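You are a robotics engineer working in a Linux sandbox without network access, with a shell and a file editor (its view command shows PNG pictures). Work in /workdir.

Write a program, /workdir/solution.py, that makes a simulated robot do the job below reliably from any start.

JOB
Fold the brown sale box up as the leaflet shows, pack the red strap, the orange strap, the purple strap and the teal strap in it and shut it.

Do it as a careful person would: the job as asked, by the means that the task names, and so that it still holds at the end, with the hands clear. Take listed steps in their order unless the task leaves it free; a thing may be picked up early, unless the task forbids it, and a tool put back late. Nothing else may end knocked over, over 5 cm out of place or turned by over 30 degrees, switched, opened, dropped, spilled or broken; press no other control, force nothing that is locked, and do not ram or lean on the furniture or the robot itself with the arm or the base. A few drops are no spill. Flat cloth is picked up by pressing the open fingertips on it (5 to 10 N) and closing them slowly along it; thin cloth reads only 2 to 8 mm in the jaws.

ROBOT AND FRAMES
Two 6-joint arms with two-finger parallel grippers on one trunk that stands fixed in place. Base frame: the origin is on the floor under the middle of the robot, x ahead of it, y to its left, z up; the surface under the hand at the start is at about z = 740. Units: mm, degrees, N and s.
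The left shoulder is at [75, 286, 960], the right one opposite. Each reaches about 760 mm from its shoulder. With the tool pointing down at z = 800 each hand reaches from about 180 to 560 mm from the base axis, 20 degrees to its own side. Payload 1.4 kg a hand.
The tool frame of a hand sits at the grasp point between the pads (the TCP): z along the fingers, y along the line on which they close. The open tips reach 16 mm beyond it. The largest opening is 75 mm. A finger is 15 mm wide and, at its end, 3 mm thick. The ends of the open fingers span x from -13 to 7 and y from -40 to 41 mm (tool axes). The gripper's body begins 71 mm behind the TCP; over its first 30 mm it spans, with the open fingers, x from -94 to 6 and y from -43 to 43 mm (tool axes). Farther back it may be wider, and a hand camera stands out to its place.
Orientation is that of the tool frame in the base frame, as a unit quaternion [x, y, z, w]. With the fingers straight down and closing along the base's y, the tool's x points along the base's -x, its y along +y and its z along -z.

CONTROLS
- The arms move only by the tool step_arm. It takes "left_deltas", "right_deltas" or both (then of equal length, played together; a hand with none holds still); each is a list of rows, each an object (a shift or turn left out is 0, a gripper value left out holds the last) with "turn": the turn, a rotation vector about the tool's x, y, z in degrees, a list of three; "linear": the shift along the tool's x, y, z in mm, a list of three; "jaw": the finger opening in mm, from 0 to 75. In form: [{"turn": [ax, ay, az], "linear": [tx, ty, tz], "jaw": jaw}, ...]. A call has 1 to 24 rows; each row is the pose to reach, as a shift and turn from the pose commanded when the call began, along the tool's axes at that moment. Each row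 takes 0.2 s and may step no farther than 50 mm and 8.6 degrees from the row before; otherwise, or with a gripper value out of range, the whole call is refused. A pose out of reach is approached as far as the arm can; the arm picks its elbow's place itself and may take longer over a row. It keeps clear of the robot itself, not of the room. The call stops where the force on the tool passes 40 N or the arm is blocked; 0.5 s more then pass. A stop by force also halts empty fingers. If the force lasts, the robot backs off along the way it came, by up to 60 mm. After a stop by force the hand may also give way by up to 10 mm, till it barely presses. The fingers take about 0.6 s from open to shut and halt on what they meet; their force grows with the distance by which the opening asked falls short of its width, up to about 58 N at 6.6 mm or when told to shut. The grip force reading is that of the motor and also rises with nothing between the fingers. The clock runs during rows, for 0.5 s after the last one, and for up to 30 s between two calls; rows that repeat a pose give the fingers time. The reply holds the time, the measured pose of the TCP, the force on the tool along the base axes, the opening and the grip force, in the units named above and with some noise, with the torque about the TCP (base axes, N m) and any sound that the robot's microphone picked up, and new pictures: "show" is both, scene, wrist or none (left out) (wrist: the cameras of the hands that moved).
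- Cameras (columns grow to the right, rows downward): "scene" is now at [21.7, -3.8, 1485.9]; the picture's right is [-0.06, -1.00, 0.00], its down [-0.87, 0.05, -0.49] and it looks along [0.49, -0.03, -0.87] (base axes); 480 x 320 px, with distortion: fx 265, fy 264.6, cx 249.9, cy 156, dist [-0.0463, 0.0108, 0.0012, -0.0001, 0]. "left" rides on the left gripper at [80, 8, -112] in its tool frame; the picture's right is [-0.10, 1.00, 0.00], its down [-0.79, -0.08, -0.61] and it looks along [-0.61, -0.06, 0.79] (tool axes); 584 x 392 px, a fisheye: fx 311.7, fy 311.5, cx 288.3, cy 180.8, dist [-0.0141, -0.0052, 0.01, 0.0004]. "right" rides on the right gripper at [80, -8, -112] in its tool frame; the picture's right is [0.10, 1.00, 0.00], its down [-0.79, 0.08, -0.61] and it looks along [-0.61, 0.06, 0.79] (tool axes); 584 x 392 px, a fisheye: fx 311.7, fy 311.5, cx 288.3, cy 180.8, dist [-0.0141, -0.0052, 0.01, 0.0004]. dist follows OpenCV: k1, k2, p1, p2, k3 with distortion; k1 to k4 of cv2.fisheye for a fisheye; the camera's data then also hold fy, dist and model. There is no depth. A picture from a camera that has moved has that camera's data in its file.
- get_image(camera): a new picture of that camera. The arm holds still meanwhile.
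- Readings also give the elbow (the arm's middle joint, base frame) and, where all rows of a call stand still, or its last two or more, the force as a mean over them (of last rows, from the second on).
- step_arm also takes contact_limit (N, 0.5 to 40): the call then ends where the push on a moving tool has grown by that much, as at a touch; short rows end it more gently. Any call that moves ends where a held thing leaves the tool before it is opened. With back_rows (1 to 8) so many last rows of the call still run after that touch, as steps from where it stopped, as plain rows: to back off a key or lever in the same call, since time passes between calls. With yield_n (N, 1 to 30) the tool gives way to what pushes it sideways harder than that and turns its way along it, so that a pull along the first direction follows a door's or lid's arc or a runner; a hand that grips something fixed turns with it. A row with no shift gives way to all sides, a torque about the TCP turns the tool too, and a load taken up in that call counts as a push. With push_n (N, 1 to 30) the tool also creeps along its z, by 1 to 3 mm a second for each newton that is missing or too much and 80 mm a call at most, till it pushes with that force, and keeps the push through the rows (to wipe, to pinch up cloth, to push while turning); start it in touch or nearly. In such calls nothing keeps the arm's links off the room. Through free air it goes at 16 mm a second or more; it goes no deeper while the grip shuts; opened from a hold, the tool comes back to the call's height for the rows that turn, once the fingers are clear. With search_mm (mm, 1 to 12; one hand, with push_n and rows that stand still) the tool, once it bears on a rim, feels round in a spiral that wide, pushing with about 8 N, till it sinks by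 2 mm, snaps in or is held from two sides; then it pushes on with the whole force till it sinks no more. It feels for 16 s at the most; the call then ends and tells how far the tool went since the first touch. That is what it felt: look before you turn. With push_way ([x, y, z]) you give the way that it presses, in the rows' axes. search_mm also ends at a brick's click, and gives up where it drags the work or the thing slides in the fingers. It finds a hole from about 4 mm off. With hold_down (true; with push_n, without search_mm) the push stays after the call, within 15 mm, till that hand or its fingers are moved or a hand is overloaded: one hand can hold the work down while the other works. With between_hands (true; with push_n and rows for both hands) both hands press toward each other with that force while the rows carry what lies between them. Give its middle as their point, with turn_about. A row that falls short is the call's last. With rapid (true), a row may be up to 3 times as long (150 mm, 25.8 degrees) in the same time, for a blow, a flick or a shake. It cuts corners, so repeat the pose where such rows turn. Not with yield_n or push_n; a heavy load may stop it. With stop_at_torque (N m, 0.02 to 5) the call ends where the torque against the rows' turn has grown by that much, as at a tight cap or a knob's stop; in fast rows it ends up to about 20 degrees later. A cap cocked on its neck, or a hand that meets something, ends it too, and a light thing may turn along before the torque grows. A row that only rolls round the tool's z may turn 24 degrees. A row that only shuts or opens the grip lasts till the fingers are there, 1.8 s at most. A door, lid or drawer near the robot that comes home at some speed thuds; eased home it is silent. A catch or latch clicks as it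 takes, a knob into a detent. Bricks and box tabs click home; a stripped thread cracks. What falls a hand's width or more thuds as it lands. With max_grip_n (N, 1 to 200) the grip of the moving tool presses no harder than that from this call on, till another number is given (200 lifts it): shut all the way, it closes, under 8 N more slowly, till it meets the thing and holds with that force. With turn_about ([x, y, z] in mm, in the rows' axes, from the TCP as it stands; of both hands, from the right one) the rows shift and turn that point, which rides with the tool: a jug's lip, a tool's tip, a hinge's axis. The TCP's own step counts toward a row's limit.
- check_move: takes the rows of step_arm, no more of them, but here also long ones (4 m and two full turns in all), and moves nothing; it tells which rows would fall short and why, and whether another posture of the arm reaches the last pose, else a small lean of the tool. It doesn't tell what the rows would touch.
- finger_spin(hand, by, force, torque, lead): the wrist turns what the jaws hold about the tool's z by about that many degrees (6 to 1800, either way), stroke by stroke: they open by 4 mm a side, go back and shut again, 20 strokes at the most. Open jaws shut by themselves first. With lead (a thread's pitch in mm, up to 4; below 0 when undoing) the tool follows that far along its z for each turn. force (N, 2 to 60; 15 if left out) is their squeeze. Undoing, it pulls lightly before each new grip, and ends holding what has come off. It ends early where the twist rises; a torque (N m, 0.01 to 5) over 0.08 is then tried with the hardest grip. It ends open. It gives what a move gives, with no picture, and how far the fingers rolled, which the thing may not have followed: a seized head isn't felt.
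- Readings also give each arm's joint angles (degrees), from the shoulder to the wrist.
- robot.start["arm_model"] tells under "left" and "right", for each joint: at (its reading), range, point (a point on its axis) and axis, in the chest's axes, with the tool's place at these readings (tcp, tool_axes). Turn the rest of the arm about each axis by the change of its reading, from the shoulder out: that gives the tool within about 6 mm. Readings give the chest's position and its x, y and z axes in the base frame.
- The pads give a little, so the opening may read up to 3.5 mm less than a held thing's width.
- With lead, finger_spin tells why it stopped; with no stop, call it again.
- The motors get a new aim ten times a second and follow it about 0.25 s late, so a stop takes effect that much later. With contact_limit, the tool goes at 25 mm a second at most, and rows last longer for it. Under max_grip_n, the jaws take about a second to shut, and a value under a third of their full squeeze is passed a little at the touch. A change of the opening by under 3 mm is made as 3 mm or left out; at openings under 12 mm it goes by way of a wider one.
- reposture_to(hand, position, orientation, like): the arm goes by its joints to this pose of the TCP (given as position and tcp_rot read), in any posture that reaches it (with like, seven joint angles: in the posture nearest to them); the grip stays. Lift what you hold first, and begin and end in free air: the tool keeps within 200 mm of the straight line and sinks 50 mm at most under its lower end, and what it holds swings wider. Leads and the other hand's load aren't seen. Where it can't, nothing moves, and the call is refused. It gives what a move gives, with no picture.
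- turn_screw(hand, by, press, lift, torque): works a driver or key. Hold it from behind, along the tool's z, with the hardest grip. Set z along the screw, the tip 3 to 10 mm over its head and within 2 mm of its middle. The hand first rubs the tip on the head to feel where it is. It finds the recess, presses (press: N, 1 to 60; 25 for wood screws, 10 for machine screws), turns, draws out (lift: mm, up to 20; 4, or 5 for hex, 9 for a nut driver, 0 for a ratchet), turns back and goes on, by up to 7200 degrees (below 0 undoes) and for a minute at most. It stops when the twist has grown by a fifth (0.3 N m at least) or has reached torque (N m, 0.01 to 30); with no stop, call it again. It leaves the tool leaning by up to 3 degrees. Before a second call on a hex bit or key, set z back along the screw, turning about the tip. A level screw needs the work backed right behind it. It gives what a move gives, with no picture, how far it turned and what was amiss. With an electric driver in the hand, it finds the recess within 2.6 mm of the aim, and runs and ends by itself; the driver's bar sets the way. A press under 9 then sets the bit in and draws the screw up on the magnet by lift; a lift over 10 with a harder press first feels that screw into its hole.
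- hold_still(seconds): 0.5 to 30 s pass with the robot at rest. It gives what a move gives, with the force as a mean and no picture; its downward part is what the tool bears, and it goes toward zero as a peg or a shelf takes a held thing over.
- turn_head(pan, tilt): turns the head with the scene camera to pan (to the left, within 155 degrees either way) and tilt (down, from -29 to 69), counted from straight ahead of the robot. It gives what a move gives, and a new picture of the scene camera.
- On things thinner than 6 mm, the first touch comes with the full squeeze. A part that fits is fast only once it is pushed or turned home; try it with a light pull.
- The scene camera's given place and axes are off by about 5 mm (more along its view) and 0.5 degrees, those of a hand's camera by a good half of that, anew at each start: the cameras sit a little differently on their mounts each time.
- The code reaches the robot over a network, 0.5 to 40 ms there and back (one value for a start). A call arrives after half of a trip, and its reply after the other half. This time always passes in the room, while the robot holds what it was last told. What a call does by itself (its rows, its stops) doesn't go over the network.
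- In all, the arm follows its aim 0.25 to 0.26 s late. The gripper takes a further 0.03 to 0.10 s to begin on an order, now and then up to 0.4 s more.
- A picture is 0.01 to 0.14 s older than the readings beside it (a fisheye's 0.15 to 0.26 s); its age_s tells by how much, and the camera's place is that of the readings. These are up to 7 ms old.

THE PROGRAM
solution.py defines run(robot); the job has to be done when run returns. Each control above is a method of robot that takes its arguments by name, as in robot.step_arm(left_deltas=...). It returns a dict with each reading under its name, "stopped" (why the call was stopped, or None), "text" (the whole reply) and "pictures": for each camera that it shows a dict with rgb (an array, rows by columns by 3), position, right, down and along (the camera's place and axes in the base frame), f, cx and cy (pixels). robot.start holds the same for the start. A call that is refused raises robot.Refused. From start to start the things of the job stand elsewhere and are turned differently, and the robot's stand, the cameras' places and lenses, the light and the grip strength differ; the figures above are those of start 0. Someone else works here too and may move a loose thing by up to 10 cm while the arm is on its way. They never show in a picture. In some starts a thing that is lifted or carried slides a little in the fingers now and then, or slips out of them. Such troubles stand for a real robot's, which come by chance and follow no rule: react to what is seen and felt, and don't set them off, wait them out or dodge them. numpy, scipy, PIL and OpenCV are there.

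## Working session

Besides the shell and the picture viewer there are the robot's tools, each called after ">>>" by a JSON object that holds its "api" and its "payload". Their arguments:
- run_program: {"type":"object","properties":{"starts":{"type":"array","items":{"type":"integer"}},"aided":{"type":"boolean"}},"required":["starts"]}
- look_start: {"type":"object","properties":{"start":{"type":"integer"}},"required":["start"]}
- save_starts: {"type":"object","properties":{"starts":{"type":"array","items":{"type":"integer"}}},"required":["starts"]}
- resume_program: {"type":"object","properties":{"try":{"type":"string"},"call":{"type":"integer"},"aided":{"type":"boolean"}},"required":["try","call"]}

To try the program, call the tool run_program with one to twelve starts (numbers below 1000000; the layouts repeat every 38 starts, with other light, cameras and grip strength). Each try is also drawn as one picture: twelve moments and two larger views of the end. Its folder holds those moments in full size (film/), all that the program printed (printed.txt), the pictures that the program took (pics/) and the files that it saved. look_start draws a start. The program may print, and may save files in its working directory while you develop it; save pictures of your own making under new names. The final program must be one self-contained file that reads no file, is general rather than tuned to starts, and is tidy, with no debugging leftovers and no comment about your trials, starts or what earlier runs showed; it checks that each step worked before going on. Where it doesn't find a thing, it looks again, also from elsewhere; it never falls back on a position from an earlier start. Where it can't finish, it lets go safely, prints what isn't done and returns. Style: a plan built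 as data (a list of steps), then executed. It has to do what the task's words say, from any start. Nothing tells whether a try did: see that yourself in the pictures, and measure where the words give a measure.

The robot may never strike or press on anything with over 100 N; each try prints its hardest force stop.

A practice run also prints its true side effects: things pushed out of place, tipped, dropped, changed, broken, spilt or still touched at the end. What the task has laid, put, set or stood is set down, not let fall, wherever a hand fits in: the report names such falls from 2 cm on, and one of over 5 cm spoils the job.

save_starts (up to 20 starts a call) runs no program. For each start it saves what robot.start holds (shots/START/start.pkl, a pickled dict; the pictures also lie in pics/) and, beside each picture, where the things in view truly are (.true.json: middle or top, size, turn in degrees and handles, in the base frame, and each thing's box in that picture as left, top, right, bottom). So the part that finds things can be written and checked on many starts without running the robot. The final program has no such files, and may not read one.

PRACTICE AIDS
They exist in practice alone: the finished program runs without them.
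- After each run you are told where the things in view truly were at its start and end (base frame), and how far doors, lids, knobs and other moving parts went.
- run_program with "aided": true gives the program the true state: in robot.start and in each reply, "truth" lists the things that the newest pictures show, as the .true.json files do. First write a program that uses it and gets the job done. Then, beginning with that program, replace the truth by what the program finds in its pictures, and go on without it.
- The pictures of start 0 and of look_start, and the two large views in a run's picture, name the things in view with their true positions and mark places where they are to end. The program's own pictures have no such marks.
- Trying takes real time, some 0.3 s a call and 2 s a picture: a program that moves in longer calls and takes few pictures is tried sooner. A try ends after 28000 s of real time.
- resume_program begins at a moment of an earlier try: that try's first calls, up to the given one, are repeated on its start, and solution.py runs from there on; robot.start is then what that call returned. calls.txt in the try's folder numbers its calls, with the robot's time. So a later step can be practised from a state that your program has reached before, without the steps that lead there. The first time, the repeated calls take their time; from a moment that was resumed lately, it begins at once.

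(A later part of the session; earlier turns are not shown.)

>>> {"api": "run_program", "payload": {"starts": [1036,1078,1120,1166,1205,1249,1271,1303,1334,1376], "aided": false}}

```text
start 1036: the program ran to its end; ended at 1081 s after 565 calls; force stops 0; side effects: none; picture: runs/138_start1036/film.png
truly, at the start (base frame, mm): brown sale box middle [486.0, -52.0, 741.0], turned -178.0 degrees; red strap middle [370.0, 278.0, 750.0], turned -118.0 degrees; brown sale box inside top [486.0, -54.0, 743.0], turned -178.0 degrees; orange strap middle [595.0, 251.0, 750.0], turned 139.0 degrees; purple strap middle [395.0, -474.0, 750.0], turned 54.0 degrees; teal strap middle [559.0, -474.0, 750.0], turned -100.0 degrees; brown sale box right front ear middle [377.0, 58.0, 741.0], turned to -0.0 degrees (shut 90.0, open 0.0); brown sale box right side middle [380.0, -55.0, 741.0], turned to 0.0 degrees (shut 90.0, open 0.0); brown sale box front wall middle [483.0, 59.0, 741.0], turned to -0.0 degrees (shut 90.0, open 0.0); brown sale box wall top middle [482.0, 87.0, 741.0], turned to -0.0 degrees (shut 90.0, open 0.0); brown sale box inner wall middle [481.0, 115.0, 741.0], turned to 0.0 degrees (shut 90.0, open 0.0); brown sale box right back ear middle [383.0, -165.0, 741.0], turned to 0.0 degrees (shut 90.0, open 0.0); blue cable middle [419.0, -655.0, 743.0]; brown sale box right lid wing middle [396.0, -275.0, 741.0], turned to 0.0 degrees (shut 90.0, open 0.0); brown sale box lid flap middle [495.0, -370.0, 741.0], turned to 0.0 degrees (shut 90.0, open 0.0); brown sale box back wall middle [489.0, -163.0, 741.0], turned to -0.0 degrees (shut 90.0, open 0.0)
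truly, at the end (base frame, mm): brown sale box middle [406.0, 26.0, 741.0], turned -178.0 degrees; red strap middle [428.0, 56.0, 753.0], turned -159.0 degrees; brown sale box inside top [406.0, 24.0, 743.0], turned -178.0 degrees; orange strap middle [373.0, 56.0, 753.0], turned 102.0 degrees; purple strap middle [436.0, -4.0, 753.0], turned 126.0 degrees; teal strap middle [376.0, -5.0, 753.0], turned -32.0 degrees; brown sale box wall top middle [403.0, 109.0, 791.0], turned to 90.5 degrees (shut 90.0, open 0.0); brown sale box front wall middle [403.0, 112.0, 766.0], turned to 89.4 degrees (shut 90.0, open 0.0); brown sale box inner wall middle [403.0, 105.0, 766.0], turned to 88.7 degrees (shut 90.0, open 0.0); brown sale box lid flap middle [404.0, 99.0, 764.0], turned to 96.5 degrees (shut 90.0, open 0.0); brown sale box right back ear middle [355.0, -58.0, 766.0], turned to 93.8 degrees (shut 90.0, open 0.0); brown sale box right side middle [325.0, 22.0, 766.0], turned to 89.6 degrees (shut 90.0, open 0.0); brown sale box back wall middle [410.0, -61.0, 766.0], turned to 90.4 degrees (shut 90.0, open 0.0); brown sale box right lid wing middle [329.0, 20.0, 768.0], turned to 87.8 degrees (shut 90.0, open 0.0); brown sale box lid middle [407.0, 21.0, 787.0], turned to 92.0 degrees (shut 90.0, open 0.0); brown sale box left back ear middle [464.0, -55.0, 766.0], turned to 89.9 degrees (shut 90.0, open 0.0)
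truly, parts that move: brown sale box right front ear turns from 90 (shut) to 0 (open) degrees: -0 at the start, -31.1 to 171.3 on the way, 89.6 at the end; brown sale box right side turns from 90 (shut) to 0 (open) degrees: 0 at the start, 0 to 150 on the way, 89.6 at the end; brown sale box front wall turns from 90 (shut) to 0 (open) degrees: -0 at the start, -0.1 to 90.6 on the way, 89.4 at the end; brown sale box wall top turns from 90 (shut) to 0 (open) degrees: -0 at the start, -0 to 96.9 on the way, 90.5 at the end; brown sale box inner wall turns from 90 (shut) to 0 (open) degrees: 0 at the start, 0 to 106.8 on the way, 88.7 at the end; brown sale box right back ear turns from 90 (shut) to 0 (open) degrees: 0 at the start, -31.4 to 172 on the way, 93.8 at the end; brown sale box right lid wing turns from 90 (shut) to 0 (open) degrees: 0 at the start, 0 to 105.6 on the way, 87.8 at the end; brown sale box lid flap turns from 90 (shut) to 0 (open) degrees: 0 at the start, 0 to 172 on the way, 96.5 at the end
The box is packed and shut.

start 1078: the program ran to its end; ended at 1103 s after 584 calls; force stops 0; side effects: none; picture: runs/138_start1078/film.png
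truly, at the start (base frame, mm): brown sale box middle [473.0, 5.0, 741.0], turned 22.0 degrees; red strap middle [637.0, 258.0, 750.0], turned 97.0 degrees; brown sale box inside top [472.0, 7.0, 743.0], turned 22.0 degrees; orange strap middle [507.0, 345.0, 750.0], turned -94.0 degrees; purple strap middle [451.0, -418.0, 750.0], turned -54.0 degrees; teal strap middle [450.0, -303.0, 750.0], turned -171.0 degrees; brown sale box left lid wing middle [302.0, 174.0, 741.0], turned to 0.0 degrees (shut 90.0, open 0.0); brown sale box left back ear middle [333.0, 68.0, 741.0], turned to 0.0 degrees (shut 90.0, open 0.0); brown sale box left front ear middle [417.0, -139.0, 741.0], turned to -0.0 degrees (shut 90.0, open 0.0); brown sale box lid middle [392.0, 207.0, 741.0], turned to 0.0 degrees (shut 90.0, open 0.0); brown sale box back wall middle [432.0, 108.0, 741.0], turned to -0.0 degrees (shut 90.0, open 0.0); brown sale box left side middle [375.0, -34.0, 741.0], turned to 0.0 degrees (shut 90.0, open 0.0); brown sale box wall top middle [525.0, -124.0, 741.0], turned to -0.0 degrees (shut 90.0, open 0.0); brown sale box inner wall middle [535.0, -149.0, 741.0], turned to 0.0 degrees (shut 90.0, open 0.0); brown sale box front wall middle [515.0, -98.0, 741.0], turned to -0.0 degrees (shut 90.0, open 0.0); brown sale box lid flap middle [354.0, 301.0, 741.0], turned to 0.0 degrees (shut 90.0, open 0.0)
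truly, at the end (base frame, mm): brown sale box middle [399.0, -90.0, 741.0], turned -3.0 degrees; red strap middle [428.0, -61.0, 753.0], turned 52.0 degrees; brown sale box inside top [399.0, -88.0, 743.0], turned -3.0 degrees; orange strap middle [363.0, -54.0, 753.0], turned -152.0 degrees; teal strap middle [363.0, -120.0, 753.0], turned -129.0 degrees; brown sale box left front ear middle [341.0, -170.0, 766.0], turned to 89.6 degrees (shut 90.0, open 0.0); brown sale box wall top middle [394.0, -173.0, 790.0], turned to 90.7 degrees (shut 90.0, open 0.0); brown sale box front wall middle [394.0, -177.0, 766.0], turned to 89.4 degrees (shut 90.0, open 0.0); brown sale box inner wall middle [394.0, -170.0, 766.0], turned to 88.5 degrees (shut 90.0, open 0.0); brown sale box left side middle [317.0, -85.0, 766.0], turned to 89.7 degrees (shut 90.0, open 0.0); brown sale box left lid wing middle [321.0, -83.0, 768.0], turned to 87.8 degrees (shut 90.0, open 0.0); brown sale box lid middle [399.0, -85.0, 787.0], turned to 92.1 degrees (shut 90.0, open 0.0); brown sale box right lid wing middle [474.0, -92.0, 768.0], turned to 95.5 degrees (shut 90.0, open 0.0); blue cable middle [419.0, -605.0, 743.0]; brown sale box right side middle [480.0, -95.0, 766.0], turned to 89.5 degrees (shut 90.0, open 0.0); brown sale box left back ear middle [349.0, -6.0, 766.0], turned to 94.2 degrees (shut 90.0, open 0.0)
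truly, parts that move: brown sale box left lid wing turns from 90 (shut) to 0 (open) degrees: 0 at the start, 0 to 99.1 on the way, 87.8 at the end; brown sale box left back ear turns from 90 (shut) to 0 (open) degrees: 0 at the start, -36.4 to 172 on the way, 94.2 at the end; brown sale box left front ear turns from 90 (shut) to 0 (open) degrees: -0 at the start, -36.1 to 170.8 on the way, 89.6 at the end; brown sale box lid turns from 90 (shut) to 0 (open) degrees: 0 at the start, -0.7 to 92.1 on the way, 92.1 at the end; brown sale box back wall turns from 90 (shut) to 0 (open) degrees: -0 at the start, -0.1 to 38.4 on the way, 37.8 at the end; brown sale box left side turns from 90 (shut) to 0 (open) degrees: 0 at the start, 0 to 151.4 on the way, 89.7 at the end; brown sale box wall top turns from 90 (shut) to 0 (open) degrees: -0 at the start, -0 to 97 on the way, 90.7 at the end; brown sale box inner wall turns from 90 (shut) to 0 (open) degrees: 0 at the start, 0 to 107.5 on the way, 88.5 at the end
The box is packed and shut.

start 1120: the program ran to its end; ended at 1051 s after 578 calls; force stops 0; side effects: none; picture: runs/138_start1120/film.png
truly, at the start (base frame, mm): brown sale box middle [433.0, 29.0, 741.0], turned 28.0 degrees; red strap middle [649.0, 359.0, 750.0], turned -164.0 degrees; brown sale box inside top [432.0, 31.0, 743.0], turned 28.0 degrees; orange strap middle [536.0, 395.0, 750.0], turned 37.0 degrees; purple strap middle [516.0, -264.0, 750.0], turned 165.0 degrees; teal strap middle [327.0, -182.0, 750.0], turned -103.0 degrees; brown sale box lid middle [330.0, 220.0, 741.0], turned to -0.0 degrees (shut 90.0, open 0.0); brown sale box back wall middle [380.0, 127.0, 741.0], turned to -0.0 degrees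 (shut 90.0, open 0.0); brown sale box right lid wing middle [412.0, 269.0, 741.0], turned to 0.0 degrees (shut 90.0, open 0.0); brown sale box left lid wing middle [244.0, 177.0, 741.0], turned to 0.0 degrees (shut 90.0, open 0.0); brown sale box right back ear middle [474.0, 177.0, 741.0], turned to 0.0 degrees (shut 90.0, open 0.0); brown sale box left front ear middle [394.0, -120.0, 741.0], turned to -0.0 degrees (shut 90.0, open 0.0); brown sale box left back ear middle [287.0, 76.0, 741.0], turned to 0.0 degrees (shut 90.0, open 0.0); brown sale box lid flap middle [281.0, 309.0, 741.0], turned to 0.0 degrees (shut 90.0, open 0.0); brown sale box left side middle [340.0, -21.0, 741.0], turned to 0.0 degrees (shut 90.0, open 0.0); brown sale box right side middle [526.0, 80.0, 741.0], turned to -0.0 degrees (shut 90.0, open 0.0)
truly, at the end (base frame, mm): brown sale box middle [422.0, -31.0, 741.0], turned -3.0 degrees; red strap middle [437.0, -1.0, 753.0], turned 143.0 degrees; brown sale box inside top [422.0, -29.0, 743.0], turned -3.0 degrees; orange strap middle [385.0, 6.0, 753.0], turned -10.0 degrees; purple strap middle [449.0, -62.0, 753.0], turned -155.0 degrees; teal strap middle [390.0, -59.0, 753.0], turned -84.0 degrees; blue cable middle [369.0, -505.0, 743.0]; brown sale box left front ear middle [365.0, -111.0, 766.0], turned to 89.6 degrees (shut 90.0, open 0.0); brown sale box wall top middle [417.0, -114.0, 790.0], turned to 90.7 degrees (shut 90.0, open 0.0); brown sale box front wall middle [417.0, -118.0, 766.0], turned to 89.4 degrees (shut 90.0, open 0.0); blue plug middle [464.0, -482.0, 747.0], turned -90.0 degrees; brown sale box inner wall middle [418.0, -110.0, 766.0], turned to 88.4 degrees (shut 90.0, open 0.0); red cable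 middle [367.0, -594.0, 743.0]; blue plug middle [470.0, -528.0, 747.0], turned -90.0 degrees; brown sale box left back ear middle [372.0, 53.0, 766.0], turned to 94.0 degrees (shut 90.0, open 0.0); brown sale box left side middle [340.0, -26.0, 766.0], turned to 89.6 degrees (shut 90.0, open 0.0)
truly, parts that move: brown sale box lid turns from 90 (shut) to 0 (open) degrees: -0 at the start, -0.8 to 92 on the way, 92 at the end; brown sale box back wall turns from 90 (shut) to 0 (open) degrees: -0 at the start, -0.2 to 38.1 on the way, 34.9 at the end; brown sale box right lid wing turns from 90 (shut) to 0 (open) degrees: 0 at the start, 0 to 172 on the way, 96.3 at the end; brown sale box left lid wing turns from 90 (shut) to 0 (open) degrees: 0 at the start, 0 to 100.5 on the way, 87.8 at the end; brown sale box right back ear turns from 90 (shut) to 0 (open) degrees: 0 at the start, -27.9 to 168.2 on the way, 89.9 at the end; brown sale box left front ear turns from 90 (shut) to 0 (open) degrees: -0 at the start, -30.1 to 172 on the way, 89.6 at the end; brown sale box left back ear turns from 90 (shut) to 0 (open) degrees: 0 at the start, -30.4 to 172 on the way, 94 at the end; brown sale box lid flap turns from 90 (shut) to 0 (open) degrees: 0 at the start, 0 to 172 on the way, 97.3 at the end
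The box is packed and shut.

start 1166: the program ran to its end; ended at 1079 s after 571 calls; force stops 0; side effects: none; picture: runs/138_start1166/film.png
truly, at the start (base frame, mm): brown sale box middle [469.0, 10.0, 741.0], turned 47.0 degrees; red strap middle [501.0, 377.0, 750.0], turned 158.0 degrees; brown sale box inside top [468.0, 12.0, 743.0], turned 47.0 degrees; orange strap middle [638.0, 187.0, 750.0], turned 154.0 degrees; purple strap middle [398.0, -298.0, 750.0], turned -69.0 degrees; teal strap middle [463.0, -372.0, 750.0], turned -2.0 degrees; brown sale box lid middle [311.0, 159.0, 741.0], turned to -0.0 degrees (shut 90.0, open 0.0); brown sale box left lid wing middle [243.0, 92.0, 741.0], turned to 0.0 degrees (shut 90.0, open 0.0); brown sale box back wall middle [388.0, 87.0, 741.0], turned to -0.0 degrees (shut 90.0, open 0.0); brown sale box left back ear middle [316.0, 9.0, 741.0], turned to 0.0 degrees (shut 90.0, open 0.0); brown sale box right lid wing middle [374.0, 232.0, 741.0], turned to 0.0 degrees (shut 90.0, open 0.0); brown sale box lid flap middle [237.0, 229.0, 741.0], turned to -0.0 degrees (shut 90.0, open 0.0); brown sale box right back ear middle [461.0, 164.0, 741.0], turned to 0.0 degrees (shut 90.0, open 0.0); brown sale box left side middle [396.0, -67.0, 741.0], turned to 0.0 degrees (shut 90.0, open 0.0); brown sale box left front ear middle [478.0, -144.0, 741.0], turned to -0.0 degrees (shut 90.0, open 0.0); brown sale box right side middle [542.0, 88.0, 741.0], turned to -0.0 degrees (shut 90.0, open 0.0)
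truly, at the end (base frame, mm): brown sale box middle [406.0, -90.0, 741.0], turned -1.0 degrees; red strap middle [435.0, -59.0, 753.0], turned 100.0 degrees; brown sale box inside top [406.0, -88.0, 743.0], turned -1.0 degrees; orange strap middle [374.0, -58.0, 753.0], turned 119.0 degrees; purple strap middle [436.0, -121.0, 753.0], turned -21.0 degrees; teal strap middle [373.0, -120.0, 753.0], turned 53.0 degrees; brown sale box left front ear middle [352.0, -172.0, 766.0], turned to 89.6 degrees (shut 90.0, open 0.0); brown sale box wall top middle [404.0, -173.0, 791.0], turned to 90.4 degrees (shut 90.0, open 0.0); brown sale box front wall middle [404.0, -176.0, 766.0], turned to 89.4 degrees (shut 90.0, open 0.0); brown sale box inner wall middle [404.0, -169.0, 766.0], turned to 88.8 degrees (shut 90.0, open 0.0); brown sale box left side middle [325.0, -88.0, 766.0], turned to 89.6 degrees (shut 90.0, open 0.0); brown sale box left lid wing middle [329.0, -85.0, 768.0], turned to 87.8 degrees (shut 90.0, open 0.0); brown sale box lid middle [406.0, -85.0, 787.0], turned to 92.1 degrees (shut 90.0, open 0.0); blue cable middle [419.0, -605.0, 743.0]; brown sale box right lid wing middle [482.0, -89.0, 768.0], turned to 94.8 degrees (shut 90.0, open 0.0); brown sale box left back ear middle [354.0, -7.0, 766.0], turned to 93.1 degrees (shut 90.0, open 0.0)
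truly, parts that move: brown sale box lid turns from 90 (shut) to 0 (open) degrees: -0 at the start, -1.1 to 92.1 on the way, 92.1 at the end; brown sale box left lid wing turns from 90 (shut) to 0 (open) degrees: 0 at the start, 0 to 104.6 on the way, 87.8 at the end; brown sale box back wall turns from 90 (shut) to 0 (open) degrees: -0 at the start, -0.3 to 38.5 on the way, 37.4 at the end; brown sale box left back ear turns from 90 (shut) to 0 (open) degrees: 0 at the start, -30.7 to 172 on the way, 93.1 at the end; brown sale box right lid wing turns from 90 (shut) to 0 (open) degrees: 0 at the start, 0 to 171.1 on the way, 94.8 at the end; brown sale box lid flap turns from 90 (shut) to 0 (open) degrees: -0 at the start, -0 to 172 on the way, 97.3 at the end; brown sale box right back ear turns from 90 (shut) to 0 (open) degrees: 0 at the start, -30.6 to 168.9 on the way, 90.3 at the end; brown sale box left side turns from 90 (shut) to 0 (open) degrees: 0 at the start, 0 to 149.8 on the way, 89.6 at the end
The box is packed and shut.

start 1205: the program ran to its end; ended at 1075 s after 564 calls; force stops 0; side effects: none; picture: runs/138_start1205/film.png
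truly, at the start (base frame, mm): brown sale box middle [437.0, -143.0, 741.0], turned 26.0 degrees; red strap middle [534.0, 252.0, 750.0], turned -57.0 degrees; brown sale box inside top [436.0, -141.0, 743.0], turned 26.0 degrees; orange strap middle [621.0, 330.0, 750.0], turned 159.0 degrees; purple strap middle [555.0, -377.0, 750.0], turned 90.0 degrees; teal strap middle [360.0, -492.0, 750.0], turned 91.0 degrees; brown sale box left lid wing middle [255.0, 14.0, 741.0], turned to 0.0 degrees (shut 90.0, open 0.0); brown sale box left side middle [341.0, -189.0, 741.0], turned to 0.0 degrees (shut 90.0, open 0.0); brown sale box lid middle [343.0, 53.0, 741.0], turned to -0.0 degrees (shut 90.0, open 0.0); brown sale box lid flap middle [299.0, 144.0, 741.0], turned to 0.0 degrees (shut 90.0, open 0.0); brown sale box left front ear middle [390.0, -290.0, 741.0], turned to -0.0 degrees (shut 90.0, open 0.0); brown sale box left back ear middle [293.0, -89.0, 741.0], turned to 0.0 degrees (shut 90.0, open 0.0); brown sale box back wall middle [389.0, -43.0, 741.0], turned to -0.0 degrees (shut 90.0, open 0.0); brown sale box right lid wing middle [428.0, 98.0, 741.0], turned to 0.0 degrees (shut 90.0, open 0.0); brown sale box front wall middle [485.0, -243.0, 741.0], turned to -0.0 degrees (shut 90.0, open 0.0); brown sale box wall top middle [497.0, -268.0, 741.0], turned to -0.0 degrees (shut 90.0, open 0.0)
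truly, at the end (base frame, mm): brown sale box middle [393.0, -118.0, 741.0], turned 0.0 degrees; red strap middle [422.0, -86.0, 753.0], turned -97.0 degrees; brown sale box inside top [393.0, -116.0, 743.0], turned 0.0 degrees; orange strap middle [364.0, -87.0, 753.0], turned 111.0 degrees; purple strap middle [421.0, -149.0, 753.0], turned 147.0 degrees; teal strap middle [360.0, -150.0, 753.0], turned 169.0 degrees; brown sale box left front ear middle [341.0, -202.0, 766.0], turned to 89.6 degrees (shut 90.0, open 0.0); brown sale box wall top middle [393.0, -201.0, 790.0], turned to 91.2 degrees (shut 90.0, open 0.0); brown sale box front wall middle [393.0, -205.0, 766.0], turned to 89.4 degrees (shut 90.0, open 0.0); brown sale box inner wall middle [393.0, -198.0, 766.0], turned to 87.9 degrees (shut 90.0, open 0.0); brown sale box left side middle [311.0, -118.0, 766.0], turned to 89.7 degrees (shut 90.0, open 0.0); brown sale box left lid wing middle [315.0, -116.0, 768.0], turned to 87.8 degrees (shut 90.0, open 0.0); brown sale box lid middle [393.0, -113.0, 787.0], turned to 92.1 degrees (shut 90.0, open 0.0); brown sale box left back ear middle [338.0, -37.0, 766.0], turned to 94.6 degrees (shut 90.0, open 0.0); brown sale box right lid wing middle [469.0, -115.0, 768.0], turned to 93.2 degrees (shut 90.0, open 0.0); brown sale box right side middle [475.0, -117.0, 766.0], turned to 89.5 degrees (shut 90.0, open 0.0)
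truly, parts that move: brown sale box left lid wing turns from 90 (shut) to 0 (open) degrees: 0 at the start, 0 to 108 on the way, 87.8 at the end; brown sale box left side turns from 90 (shut) to 0 (open) degrees: 0 at the start, 0 to 150.7 on the way, 89.7 at the end; brown sale box lid turns from 90 (shut) to 0 (open) degrees: -0 at the start, -0.7 to 92.1 on the way, 92.1 at the end; brown sale box lid flap turns from 90 (shut) to 0 (open) degrees: 0 at the start, 0 to 172 on the way, 97.3 at the end; brown sale box left front ear turns from 90 (shut) to 0 (open) degrees: -0 at the start, -33.4 to 165.1 on the way, 89.6 at the end; brown sale box left back ear turns from 90 (shut) to 0 (open) degrees: 0 at the start, -33.7 to 172 on the way, 94.6 at the end; brown sale box back wall turns from 90 (shut) to 0 (open) degrees: -0 at the start, -1.6 to 38.9 on the way, 38.5 at the end; brown sale box right lid wing turns from 90 (shut) to 0 (open) degrees: 0 at the start, 0 to 169.8 on the way, 93.2 at the end
The box is packed and shut.

start 1249: the program ran to its end; ended at 1068 s after 555 calls; force stops 0; side effects: none; picture: runs/138_start1249/film.png
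truly, at the start (base frame, mm): brown sale box middle [490.0, 85.0, 741.0], turned 17.0 degrees; red strap middle [565.0, 443.0, 750.0], turned 90.0 degrees; brown sale box inside top [490.0, 87.0, 743.0], turned 17.0 degrees; orange strap middle [291.0, 370.0, 750.0], turned -16.0 degrees; purple strap middle [403.0, -241.0, 750.0], turned -143.0 degrees; teal strap middle [601.0, -218.0, 750.0], turned -158.0 degrees; brown sale box left front ear middle [422.0, -54.0, 741.0], turned to -0.0 degrees (shut 90.0, open 0.0); brown sale box left lid wing middle [333.0, 267.0, 741.0], turned to 0.0 degrees (shut 90.0, open 0.0); brown sale box left back ear middle [356.0, 159.0, 741.0], turned to 0.0 degrees (shut 90.0, open 0.0); brown sale box lid middle [426.0, 293.0, 741.0], turned to 0.0 degrees (shut 90.0, open 0.0); brown sale box back wall middle [457.0, 191.0, 741.0], turned to -0.0 degrees (shut 90.0, open 0.0); brown sale box left side middle [389.0, 54.0, 741.0], turned to 0.0 degrees (shut 90.0, open 0.0); brown sale box wall top middle [532.0, -48.0, 741.0], turned to -0.0 degrees (shut 90.0, open 0.0); brown sale box front wall middle [523.0, -21.0, 741.0], turned to -0.0 degrees (shut 90.0, open 0.0); brown sale box lid flap middle [395.0, 389.0, 741.0], turned to 0.0 degrees (shut 90.0, open 0.0); brown sale box inner wall middle [540.0, -74.0, 741.0], turned to 0.0 degrees (shut 90.0, open 0.0)
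truly, at the end (base frame, mm): brown sale box middle [419.0, -32.0, 741.0], turned -1.0 degrees; red strap middle [447.0, 4.0, 753.0], turned 29.0 degrees; brown sale box inside top [419.0, -30.0, 743.0], turned -1.0 degrees; orange strap middle [389.0, -5.0, 753.0], turned -79.0 degrees; purple strap middle [444.0, -61.0, 753.0], turned -107.0 degrees; blue cable middle [369.0, -505.0, 743.0]; brown sale box left front ear middle [366.0, -115.0, 766.0], turned to 89.6 degrees (shut 90.0, open 0.0); brown sale box wall top middle [418.0, -116.0, 790.0], turned to 91.3 degrees (shut 90.0, open 0.0); brown sale box front wall middle [418.0, -119.0, 766.0], turned to 89.4 degrees (shut 90.0, open 0.0); blue plug middle [464.0, -482.0, 747.0], turned -90.0 degrees; brown sale box inner wall middle [418.0, -112.0, 766.0], turned to 87.9 degrees (shut 90.0, open 0.0); red cable middle [367.0, -594.0, 743.0]; blue plug middle [470.0, -528.0, 747.0], turned -90.0 degrees; brown sale box left back ear middle [366.0, 50.0, 766.0], turned to 92.7 degrees (shut 90.0, open 0.0); brown sale box left side middle [338.0, -31.0, 766.0], turned to 89.6 degrees (shut 90.0, open 0.0); brown sale box left lid wing middle [342.0, -29.0, 768.0], turned to 87.8 degrees (shut 90.0, open 0.0)
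truly, parts that move: brown sale box left front ear turns from 90 (shut) to 0 (open) degrees: -0 at the start, -31.2 to 171 on the way, 89.6 at the end; brown sale box left lid wing turns from 90 (shut) to 0 (open) degrees: 0 at the start, 0 to 95.8 on the way, 87.8 at the end; brown sale box left back ear turns from 90 (shut) to 0 (open) degrees: 0 at the start, -31.5 to 172 on the way, 92.7 at the end; brown sale box lid turns from 90 (shut) to 0 (open) degrees: 0 at the start, -1.5 to 92.1 on the way, 92.1 at the end; brown sale box back wall turns from 90 (shut) to 0 (open) degrees: -0 at the start, -0.1 to 38.9 on the way, 38 at the end; brown sale box left side turns from 90 (shut) to 0 (open) degrees: 0 at the start, 0 to 150.2 on the way, 89.6 at the end; brown sale box wall top turns from 90 (shut) to 0 (open) degrees: -0 at the start, -0 to 97.3 on the way, 91.3 at the end; brown sale box front wall turns from 90 (shut) to 0 (open) degrees: -0 at the start, -0.1 to 91.2 on the way, 89.4 at the end
Trouble in "pack the orange strap": left hand out of reach, approached as far as the arm can: row 18 (row 18: joint 4 at its end (1 is at the shoulder); short by 12.0 mm and 2.0 degrees)
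The box is packed and shut.

start 1271: the program ran to its end; ended at 997 s after 519 calls; force stops 0; side effects: none; picture: runs/138_start1271/film.png
truly, at the start (base frame, mm): brown sale box middle [501.0, 134.0, 741.0], turned -164.0 degrees; red strap middle [417.0, 419.0, 750.0], turned -169.0 degrees; brown sale box inside top [502.0, 132.0, 743.0], turned -164.0 degrees; orange strap middle [476.0, 519.0, 750.0], turned 162.0 degrees; purple strap middle [387.0, -116.0, 750.0], turned -96.0 degrees; teal strap middle [512.0, -293.0, 750.0], turned 137.0 degrees; brown sale box right front ear middle [369.0, 214.0, 741.0], turned to -0.0 degrees (shut 90.0, open 0.0); blue cable middle [420.0, -505.0, 743.0]; brown sale box right side middle [399.0, 105.0, 741.0], turned to 0.0 degrees (shut 90.0, open 0.0); brown sale box wall top middle [464.0, 268.0, 741.0], turned to -0.0 degrees (shut 90.0, open 0.0); brown sale box front wall middle [471.0, 241.0, 741.0], turned to -0.0 degrees (shut 90.0, open 0.0); brown sale box inner wall middle [456.0, 295.0, 741.0], turned to 0.0 degrees (shut 90.0, open 0.0); red cable middle [417.0, -594.0, 743.0]; blue plug middle [515.0, -482.0, 747.0], turned -90.0 degrees; blue plug middle [521.0, -527.0, 747.0], turned -90.0 degrees; brown sale box right back ear middle [429.0, -1.0, 741.0], turned to 0.0 degrees (shut 90.0, open 0.0)
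truly, at the end (base frame, mm): brown sale box middle [405.0, 112.0, 741.0], turned -175.0 degrees; red strap middle [429.0, 147.0, 753.0], turned 124.0 degrees; brown sale box inside top [405.0, 111.0, 743.0], turned -175.0 degrees; orange strap middle [372.0, 137.0, 753.0], turned 93.0 degrees; purple strap middle [437.0, 81.0, 753.0], turned -73.0 degrees; teal strap middle [377.0, 79.0, 753.0], turned -174.0 degrees; brown sale box wall top middle [398.0, 196.0, 791.0], turned to 90.2 degrees (shut 90.0, open 0.0); brown sale box front wall middle [398.0, 199.0, 766.0], turned to 89.4 degrees (shut 90.0, open 0.0); brown sale box inner wall middle [399.0, 192.0, 766.0], turned to 88.9 degrees (shut 90.0, open 0.0); brown sale box lid flap middle [399.0, 185.0, 764.0], turned to 98.8 degrees (shut 90.0, open 0.0); brown sale box right side middle [324.0, 106.0, 766.0], turned to 89.6 degrees (shut 90.0, open 0.0); brown sale box right lid wing middle [328.0, 104.0, 768.0], turned to 87.8 degrees (shut 90.0, open 0.0); blue cable middle [420.0, -505.0, 743.0]; brown sale box lid middle [405.0, 108.0, 787.0], turned to 92.0 degrees (shut 90.0, open 0.0); blue plug middle [515.0, -482.0, 747.0], turned -90.0 degrees; brown sale box left lid wing middle [480.0, 116.0, 768.0], turned to 96.8 degrees (shut 90.0, open 0.0)
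truly, parts that move: brown sale box right front ear turns from 90 (shut) to 0 (open) degrees: -0 at the start, -32 to 166.4 on the way, 89.6 at the end; brown sale box right side turns from 90 (shut) to 0 (open) degrees: 0 at the start, 0 to 150.3 on the way, 89.6 at the end; brown sale box wall top turns from 90 (shut) to 0 (open) degrees: -0 at the start, -0 to 97.5 on the way, 90.2 at the end; brown sale box front wall turns from 90 (shut) to 0 (open) degrees: -0 at the start, -0.1 to 90.9 on the way, 89.4 at the end; brown sale box inner wall turns from 90 (shut) to 0 (open) degrees: 0 at the start, 0 to 106.9 on the way, 88.9 at the end; brown sale box right back ear turns from 90 (shut) to 0 (open) degrees: 0 at the start, -32.4 to 172 on the way, 92.5 at the end; brown sale box right lid wing turns from 90 (shut) to 0 (open) degrees: 0 at the start, 0 to 103.1 on the way, 87.8 at the end; brown sale box back wall turns from 90 (shut) to 0 (open) degrees: -0 at the start, -0 to 38.1 on the way, 36.6 at the end
The box is packed and shut.

start 1303: the program ran to its end; ended at 1116 s after 585 calls; force stops 0; side effects: none; picture: runs/138_start1303/film.png
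truly, at the start (base frame, mm): brown sale box middle [486.0, -75.0, 741.0], turned 37.0 degrees; red strap middle [436.0, 296.0, 750.0], turned 56.0 degrees; brown sale box inside top [485.0, -74.0, 743.0], turned 37.0 degrees; orange strap middle [615.0, 188.0, 750.0], turned -107.0 degrees; purple strap middle [410.0, -418.0, 750.0], turned 24.0 degrees; teal strap middle [507.0, -389.0, 750.0], turned 2.0 degrees; brown sale box lid middle [356.0, 99.0, 741.0], turned to -0.0 degrees (shut 90.0, open 0.0); brown sale box left lid wing middle [277.0, 44.0, 741.0], turned to 0.0 degrees (shut 90.0, open 0.0); brown sale box back wall middle [419.0, 14.0, 741.0], turned to -0.0 degrees (shut 90.0, open 0.0); brown sale box left back ear middle [335.0, -50.0, 741.0], turned to 0.0 degrees (shut 90.0, open 0.0); brown sale box lid flap middle [295.0, 180.0, 741.0], turned to 0.0 degrees (shut 90.0, open 0.0); brown sale box left side middle [401.0, -139.0, 741.0], turned to 0.0 degrees (shut 90.0, open 0.0); brown sale box left front ear middle [468.0, -229.0, 741.0], turned to -0.0 degrees (shut 90.0, open 0.0); brown sale box right lid wing middle [431.0, 159.0, 741.0], turned to 0.0 degrees (shut 90.0, open 0.0); brown sale box right back ear middle [505.0, 77.0, 741.0], turned to 0.0 degrees (shut 90.0, open 0.0); brown sale box front wall middle [552.0, -164.0, 741.0], turned to -0.0 degrees (shut 90.0, open 0.0)
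truly, at the end (base frame, mm): brown sale box middle [432.0, -126.0, 741.0], turned 0.0 degrees; red strap middle [460.0, -93.0, 753.0], turned 12.0 degrees; brown sale box inside top [432.0, -124.0, 743.0], turned 0.0 degrees; orange strap middle [401.0, -93.0, 753.0], turned -133.0 degrees; purple strap middle [459.0, -156.0, 753.0], turned 89.0 degrees; brown sale box wall top middle [432.0, -209.0, 791.0], turned to 90.5 degrees (shut 90.0, open 0.0); brown sale box front wall middle [432.0, -212.0, 766.0], turned to 89.4 degrees (shut 90.0, open 0.0); brown sale box inner wall middle [432.0, -205.0, 766.0], turned to 88.6 degrees (shut 90.0, open 0.0); brown sale box left side middle [350.0, -126.0, 766.0], turned to 89.6 degrees (shut 90.0, open 0.0); brown sale box left lid wing middle [354.0, -124.0, 768.0], turned to 87.8 degrees (shut 90.0, open 0.0); brown sale box lid middle [432.0, -121.0, 787.0], turned to 92.0 degrees (shut 90.0, open 0.0); brown sale box left back ear middle [377.0, -44.0, 766.0], turned to 92.9 degrees (shut 90.0, open 0.0); brown sale box right lid wing middle [507.0, -123.0, 768.0], turned to 95.8 degrees (shut 90.0, open 0.0); brown sale box right side middle [513.0, -125.0, 766.0], turned to 89.4 degrees (shut 90.0, open 0.0); brown sale box back wall middle [431.0, -39.0, 766.0], turned to 90.4 degrees (shut 90.0, open 0.0); brown sale box right back ear middle [485.0, -42.0, 766.0], turned to 90.0 degrees (shut 90.0, open 0.0)
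truly, parts that move: brown sale box lid turns from 90 (shut) to 0 (open) degrees: -0 at the start, -5.1 to 92 on the way, 92 at the end; brown sale box left lid wing turns from 90 (shut) to 0 (open) degrees: 0 at the start, 0 to 93.6 on the way, 87.8 at the end; brown sale box back wall turns from 90 (shut) to 0 (open) degrees: -0 at the start, -0.1 to 90.4 on the way, 90.4 at the end; brown sale box left back ear turns from 90 (shut) to 0 (open) degrees: 0 at the start, -31.2 to 172 on the way, 92.9 at the end; brown sale box lid flap turns from 90 (shut) to 0 (open) degrees: 0 at the start, 0 to 172 on the way, 95.8 at the end; brown sale box left side turns from 90 (shut) to 0 (open) degrees: 0 at the start, 0 to 150 on the way, 89.6 at the end; brown sale box left front ear turns from 90 (shut) to 0 (open) degrees: -0 at the start, -30.9 to 164.9 on the way, 89.6 at the end; brown sale box right lid wing turns from 90 (shut) to 0 (open) degrees: 0 at the start, 0 to 172 on the way, 95.8 at the end
The box is packed and shut.

start 1334: the program ran to its end; ended at 1124 s after 609 calls; force stops 0; side effects: none; picture: runs/138_start1334/film.png
truly, at the start (base frame, mm): brown sale box middle [377.0, -51.0, 741.0], turned -4.0 degrees; red strap middle [252.0, 300.0, 750.0], turned 112.0 degrees; brown sale box inside top [377.0, -49.0, 743.0], turned -4.0 degrees; orange strap middle [444.0, 344.0, 750.0], turned 3.0 degrees; purple strap middle [552.0, -445.0, 750.0], turned -88.0 degrees; teal strap middle [548.0, -303.0, 750.0], turned -80.0 degrees; brown sale box front wall middle [370.0, -162.0, 741.0], turned to -0.0 degrees (shut 90.0, open 0.0); brown sale box wall top middle [368.0, -190.0, 741.0], turned to -0.0 degrees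 (shut 90.0, open 0.0); brown sale box inner wall middle [366.0, -217.0, 741.0], turned to 0.0 degrees (shut 90.0, open 0.0); brown sale box left back ear middle [279.0, 66.0, 741.0], turned to 0.0 degrees (shut 90.0, open 0.0); brown sale box left lid wing middle [296.0, 175.0, 741.0], turned to 0.0 degrees (shut 90.0, open 0.0); brown sale box back wall middle [384.0, 60.0, 741.0], turned to -0.0 degrees (shut 90.0, open 0.0); brown sale box lid middle [391.0, 166.0, 741.0], turned to 0.0 degrees (shut 90.0, open 0.0); brown sale box left front ear middle [264.0, -156.0, 741.0], turned to -0.0 degrees (shut 90.0, open 0.0); brown sale box right front ear middle [475.0, -170.0, 741.0], turned to -0.0 degrees (shut 90.0, open 0.0); brown sale box left side middle [271.0, -44.0, 741.0], turned to 0.0 degrees (shut 90.0, open 0.0)
truly, at the end (base frame, mm): brown sale box middle [409.0, -125.0, 741.0], turned -1.0 degrees; red strap middle [439.0, -95.0, 753.0], turned 60.0 degrees; brown sale box inside top [409.0, -123.0, 743.0], turned -1.0 degrees; orange strap middle [378.0, -91.0, 753.0], turned -51.0 degrees; purple strap middle [435.0, -156.0, 753.0], turned -35.0 degrees; teal strap middle [374.0, -157.0, 753.0], turned -35.0 degrees; brown sale box left front ear middle [355.0, -207.0, 766.0], turned to 89.6 degrees (shut 90.0, open 0.0); brown sale box wall top middle [407.0, -208.0, 790.0], turned to 90.7 degrees (shut 90.0, open 0.0); brown sale box front wall middle [407.0, -211.0, 766.0], turned to 89.4 degrees (shut 90.0, open 0.0); brown sale box inner wall middle [407.0, -204.0, 766.0], turned to 88.4 degrees (shut 90.0, open 0.0); brown sale box left side middle [327.0, -123.0, 766.0], turned to 89.6 degrees (shut 90.0, open 0.0); brown sale box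 left lid wing middle [331.0, -121.0, 768.0], turned to 87.8 degrees (shut 90.0, open 0.0); brown sale box lid middle [409.0, -120.0, 787.0], turned to 92.1 degrees (shut 90.0, open 0.0); brown sale box left back ear middle [357.0, -42.0, 766.0], turned to 92.7 degrees (shut 90.0, open 0.0); brown sale box right lid wing middle [484.0, -124.0, 768.0], turned to 97.2 degrees (shut 90.0, open 0.0); brown sale box right side middle [491.0, -126.0, 766.0], turned to 89.5 degrees (shut 90.0, open 0.0)
truly, parts that move: brown sale box front wall turns from 90 (shut) to 0 (open) degrees: -0 at the start, -0.1 to 91.3 on the way, 89.4 at the end; brown sale box wall top turns from 90 (shut) to 0 (open) degrees: -0 at the start, -0 to 97.2 on the way, 90.7 at the end; brown sale box inner wall turns from 90 (shut) to 0 (open) degrees: 0 at the start, 0 to 107.8 on the way, 88.4 at the end; brown sale box left back ear turns from 90 (shut) to 0 (open) degrees: 0 at the start, -33.4 to 172 on the way, 92.7 at the end; brown sale box left lid wing turns from 90 (shut) to 0 (open) degrees: 0 at the start, 0 to 103.9 on the way, 87.8 at the end; brown sale box back wall turns from 90 (shut) to 0 (open) degrees: -0 at the start, -0.1 to 38.2 on the way, 37.7 at the end; brown sale box lid turns from 90 (shut) to 0 (open) degrees: 0 at the start, -0.7 to 92.1 on the way, 92.1 at the end; brown sale box left front ear turns from 90 (shut) to 0 (open) degrees: -0 at the start, -33 to 166.6 on the way, 89.6 at the end
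Trouble in "pack the purple strap": the purple strap is not in the fingers
The box is packed and shut.

start 1376: the program ran to its end; ended at 1110 s after 611 calls; force stops 0; side effects: none; picture: runs/138_start1376/film.png
truly, at the start (base frame, mm): brown sale box middle [349.0, -1.0, 741.0], turned 18.0 degrees; red strap middle [425.0, 312.0, 750.0], turned 24.0 degrees; brown sale box inside top [348.0, 1.0, 743.0], turned 18.0 degrees; orange strap middle [528.0, 312.0, 750.0], turned 81.0 degrees; purple strap middle [303.0, -272.0, 750.0], turned 40.0 degrees; teal strap middle [463.0, -252.0, 750.0], turned -49.0 degrees; brown sale box left front ear middle [282.0, -141.0, 741.0], turned to -0.0 degrees (shut 90.0, open 0.0); brown sale box lid middle [282.0, 206.0, 741.0], turned to 0.0 degrees (shut 90.0, open 0.0); brown sale box back wall middle [314.0, 105.0, 741.0], turned to -0.0 degrees (shut 90.0, open 0.0); brown sale box wall top middle [391.0, -133.0, 741.0], turned to -0.0 degrees (shut 90.0, open 0.0); brown sale box front wall middle [383.0, -107.0, 741.0], turned to -0.0 degrees (shut 90.0, open 0.0); brown sale box inner wall middle [400.0, -159.0, 741.0], turned to 0.0 degrees (shut 90.0, open 0.0); brown sale box left lid wing middle [189.0, 179.0, 741.0], turned to 0.0 degrees (shut 90.0, open 0.0); brown sale box right lid wing middle [372.0, 238.0, 741.0], turned to 0.0 degrees (shut 90.0, open 0.0); brown sale box left side middle [248.0, -34.0, 741.0], turned to 0.0 degrees (shut 90.0, open 0.0); brown sale box left back ear middle [214.0, 72.0, 741.0], turned to 0.0 degrees (shut 90.0, open 0.0)
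truly, at the end (base frame, mm): brown sale box middle [415.0, -80.0, 741.0], turned -1.0 degrees; red strap middle [442.0, -50.0, 753.0], turned -27.0 degrees; brown sale box inside top [415.0, -79.0, 743.0], turned -1.0 degrees; orange strap middle [384.0, -51.0, 753.0], turned 33.0 degrees; purple strap middle [441.0, -108.0, 753.0], turned 79.0 degrees; brown sale box left front ear middle [362.0, -163.0, 766.0], turned to 89.6 degrees (shut 90.0, open 0.0); brown sale box wall top middle [414.0, -164.0, 790.0], turned to 90.8 degrees (shut 90.0, open 0.0); brown sale box front wall middle [414.0, -167.0, 766.0], turned to 89.4 degrees (shut 90.0, open 0.0); brown sale box inner wall middle [414.0, -160.0, 766.0], turned to 88.4 degrees (shut 90.0, open 0.0); blue cable middle [320.0, -555.0, 743.0]; brown sale box left side middle [333.0, -80.0, 766.0], turned to 89.6 degrees (shut 90.0, open 0.0); brown sale box left lid wing middle [337.0, -77.0, 768.0], turned to 87.8 degrees (shut 90.0, open 0.0); blue plug middle [415.0, -532.0, 747.0], turned -90.0 degrees; brown sale box lid middle [415.0, -76.0, 787.0], turned to 92.0 degrees (shut 90.0, open 0.0); blue plug middle [421.0, -577.0, 747.0], turned -90.0 degrees; red cable middle [317.0, -644.0, 743.0]
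truly, parts that move: brown sale box left front ear turns from 90 (shut) to 0 (open) degrees: -0 at the start, -31.9 to 167 on the way, 89.6 at the end; brown sale box lid turns from 90 (shut) to 0 (open) degrees: 0 at the start, -0.7 to 92 on the way, 92 at the end; brown sale box back wall turns from 90 (shut) to 0 (open) degrees: -0 at the start, -0.1 to 39.2 on the way, 38.2 at the end; brown sale box wall top turns from 90 (shut) to 0 (open) degrees: -0 at the start, -0 to 97.2 on the way, 90.8 at the end; brown sale box front wall turns from 90 (shut) to 0 (open) degrees: -0 at the start, -0.2 to 90.7 on the way, 89.4 at the end; brown sale box inner wall turns from 90 (shut) to 0 (open) degrees: 0 at the start, 0 to 106.1 on the way, 88.4 at the end; brown sale box left lid wing turns from 90 (shut) to 0 (open) degrees: 0 at the start, 0 to 107.9 on the way, 87.8 at the end; brown sale box right lid wing turns from 90 (shut) to 0 (open) degrees: 0 at the start, 0 to 170.4 on the way, 94.5 at the end
Trouble in "move the straps out of the way": the purple strap is not in the fingers
Trouble in "move the straps out of the way": the teal strap is not in the fingers
The box is packed and shut.
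```

```bash
cd /workdir && cat > chk.py <<'E'
import cv2,glob,sys,numpy as np
rows=[]
for d in sorted(glob.glob('runs/%s_*'%sys.argv[1])):
    pics=sorted(glob.glob(d+'/pics/*.png'))
    hand=[p for p in pics if 'scene' not in p]; scene=[p for p in pics if 'scene' in p]
    def score(p):
        h=cv2.cvtColor(cv2.imread(p),cv2.COLOR_BGR2HSV)
        return min((((h[...,0].astype(int)-c+90)%180-90).__abs__()<w).__and__(h[...,1]>s).__and__(h[...,2]>40).sum() for c,w,s in ((0,4,130),(90,8,80),(132,10,80)))
    a=cv2.imread(max(hand[-3:],key=score))[:260,110:470]
    b=cv2.resize(cv2.imread(scene[-1])[70:265,100:370],(360,260),interpolation=cv2.INTER_CUBIC)
    t=np.hstack([a,b]); cv2.putText(t,d.split('start')[1],(4,18),0,.6,(0,255,255),2); rows.append(t)
if len(rows)%2: rows.append(rows[0]*0)
cv2.imwrite('tmp.png',np.vstack([np.hstack(rows[i:i+2]) for i in range(0,len(rows),2)]))
E
python3 chk.py 138
```

```text
(no output)
```

View /workdir/tmp.png

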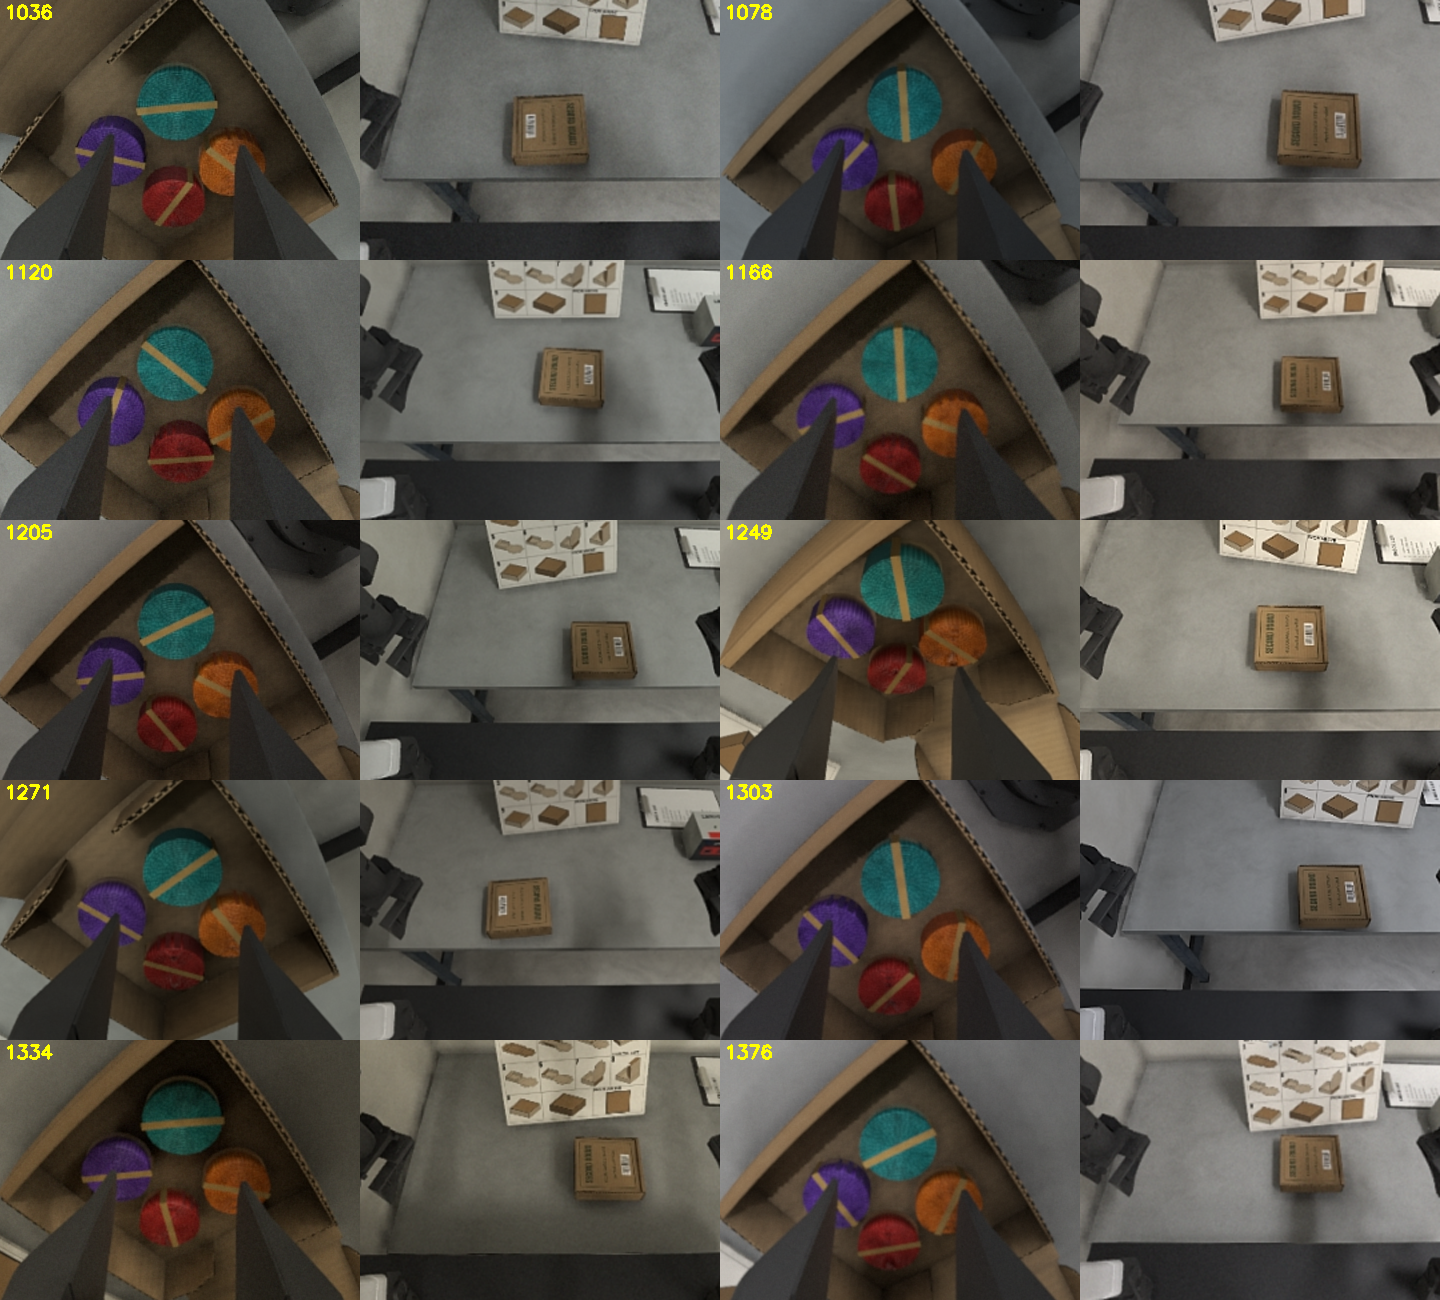

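```bash
cd /workdir && ls runs/138_start1376 && sed -n 24,100p runs/138_start1376/calls.txt | awk '{printf "%s:%s:%s ",$1,$2,substr($4,1,5)}'; echo; python3 - <<'E'
import cv2,glob,numpy as np
def sheet(ps):
    ims=[]
    for p in ps:
        im=cv2.resize(cv2.imread(p),(292,196)); cv2.putText(im,p.split('start')[1].replace('/pics/',' ')[:-4],(4,14),0,.45,(0,255,255),1); ims.append(im)
    while len(ims)%5: ims.append(ims[0]*0)
    return np.vstack([np.hstack(ims[i:i+5]) for i in range(0,len(ims),5)])
a=sorted(glob.glob('runs/138_start1376/pics/*.png'))[10:25]
b=sorted(glob.glob('runs/138_start1334/pics/*.png'))[-16:-6]
cv2.imwrite('tmp.png',np.vstack([sheet(a),sheet(b)]))
E
```

```text
calls.txt
film
film.png
pics
printed.txt
solution.py
24:43.1:get_i 25:47.2:step_ 26:47.2:get_i 27:48.9:step_ 28:50.0:step_ 29:51.1:step_ 30:55.3:step_ 31:56.2:step_ 32:57.8:step_ 33:59.4:step_ 34:60.5:step_ 35:62.0:step_ 36:63.4:step_ 37:65.3:step_ 38:65.4:get_i 39:65.6:check 40:65.6:check 41:65.6:check 42:65.7:check 43:65.7:check 44:65.8:check 45:65.8:check 46:65.8:check 47:69.8:step_ 48:72.5:step_ 49:72.6:get_i 50:72.7:check 51:74.2:step_ 52:75.4:step_ 53:76.5:step_ 54:80.8:step_ 55:81.9:step_ 56:82.6:repos 57:83.4:repos 58:84.1:step_ 59:84.9:repos 60:85.6:repos 61:86.8:step_ 62:88.1:step_ 63:91.1:step_ 64:91.1:get_i 65:91.2:get_i 66:91.4:check 67:91.4:check 68:91.5:check 69:91.5:check 70:91.6:check 71:91.6:check 72:91.6:check 73:91.7:check 74:94.4:step_ 75:94.5:get_i 76:94.6:check 77:96.1:step_ 78:97.3:step_ 79:98.4:step_ 80:102.6:step_ 81:103.5:step_ 82:106.5:step_ 83:108.0:step_ 84:109.2:step_ 85:110.3:step_ 86:111.9:step_ 87:113.4:step_ 88:115.4:step_ 89:115.4:get_i 90:115.5:check 91:118.4:step_ 92:118.4:get_i 93:120.0:step_ 94:121.2:step_ 95:122.3:step_ 96:128.6:step_ 97:129.6:step_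 98:130.3:repos 99:131.1:repos 100:132.2:step_ 
```

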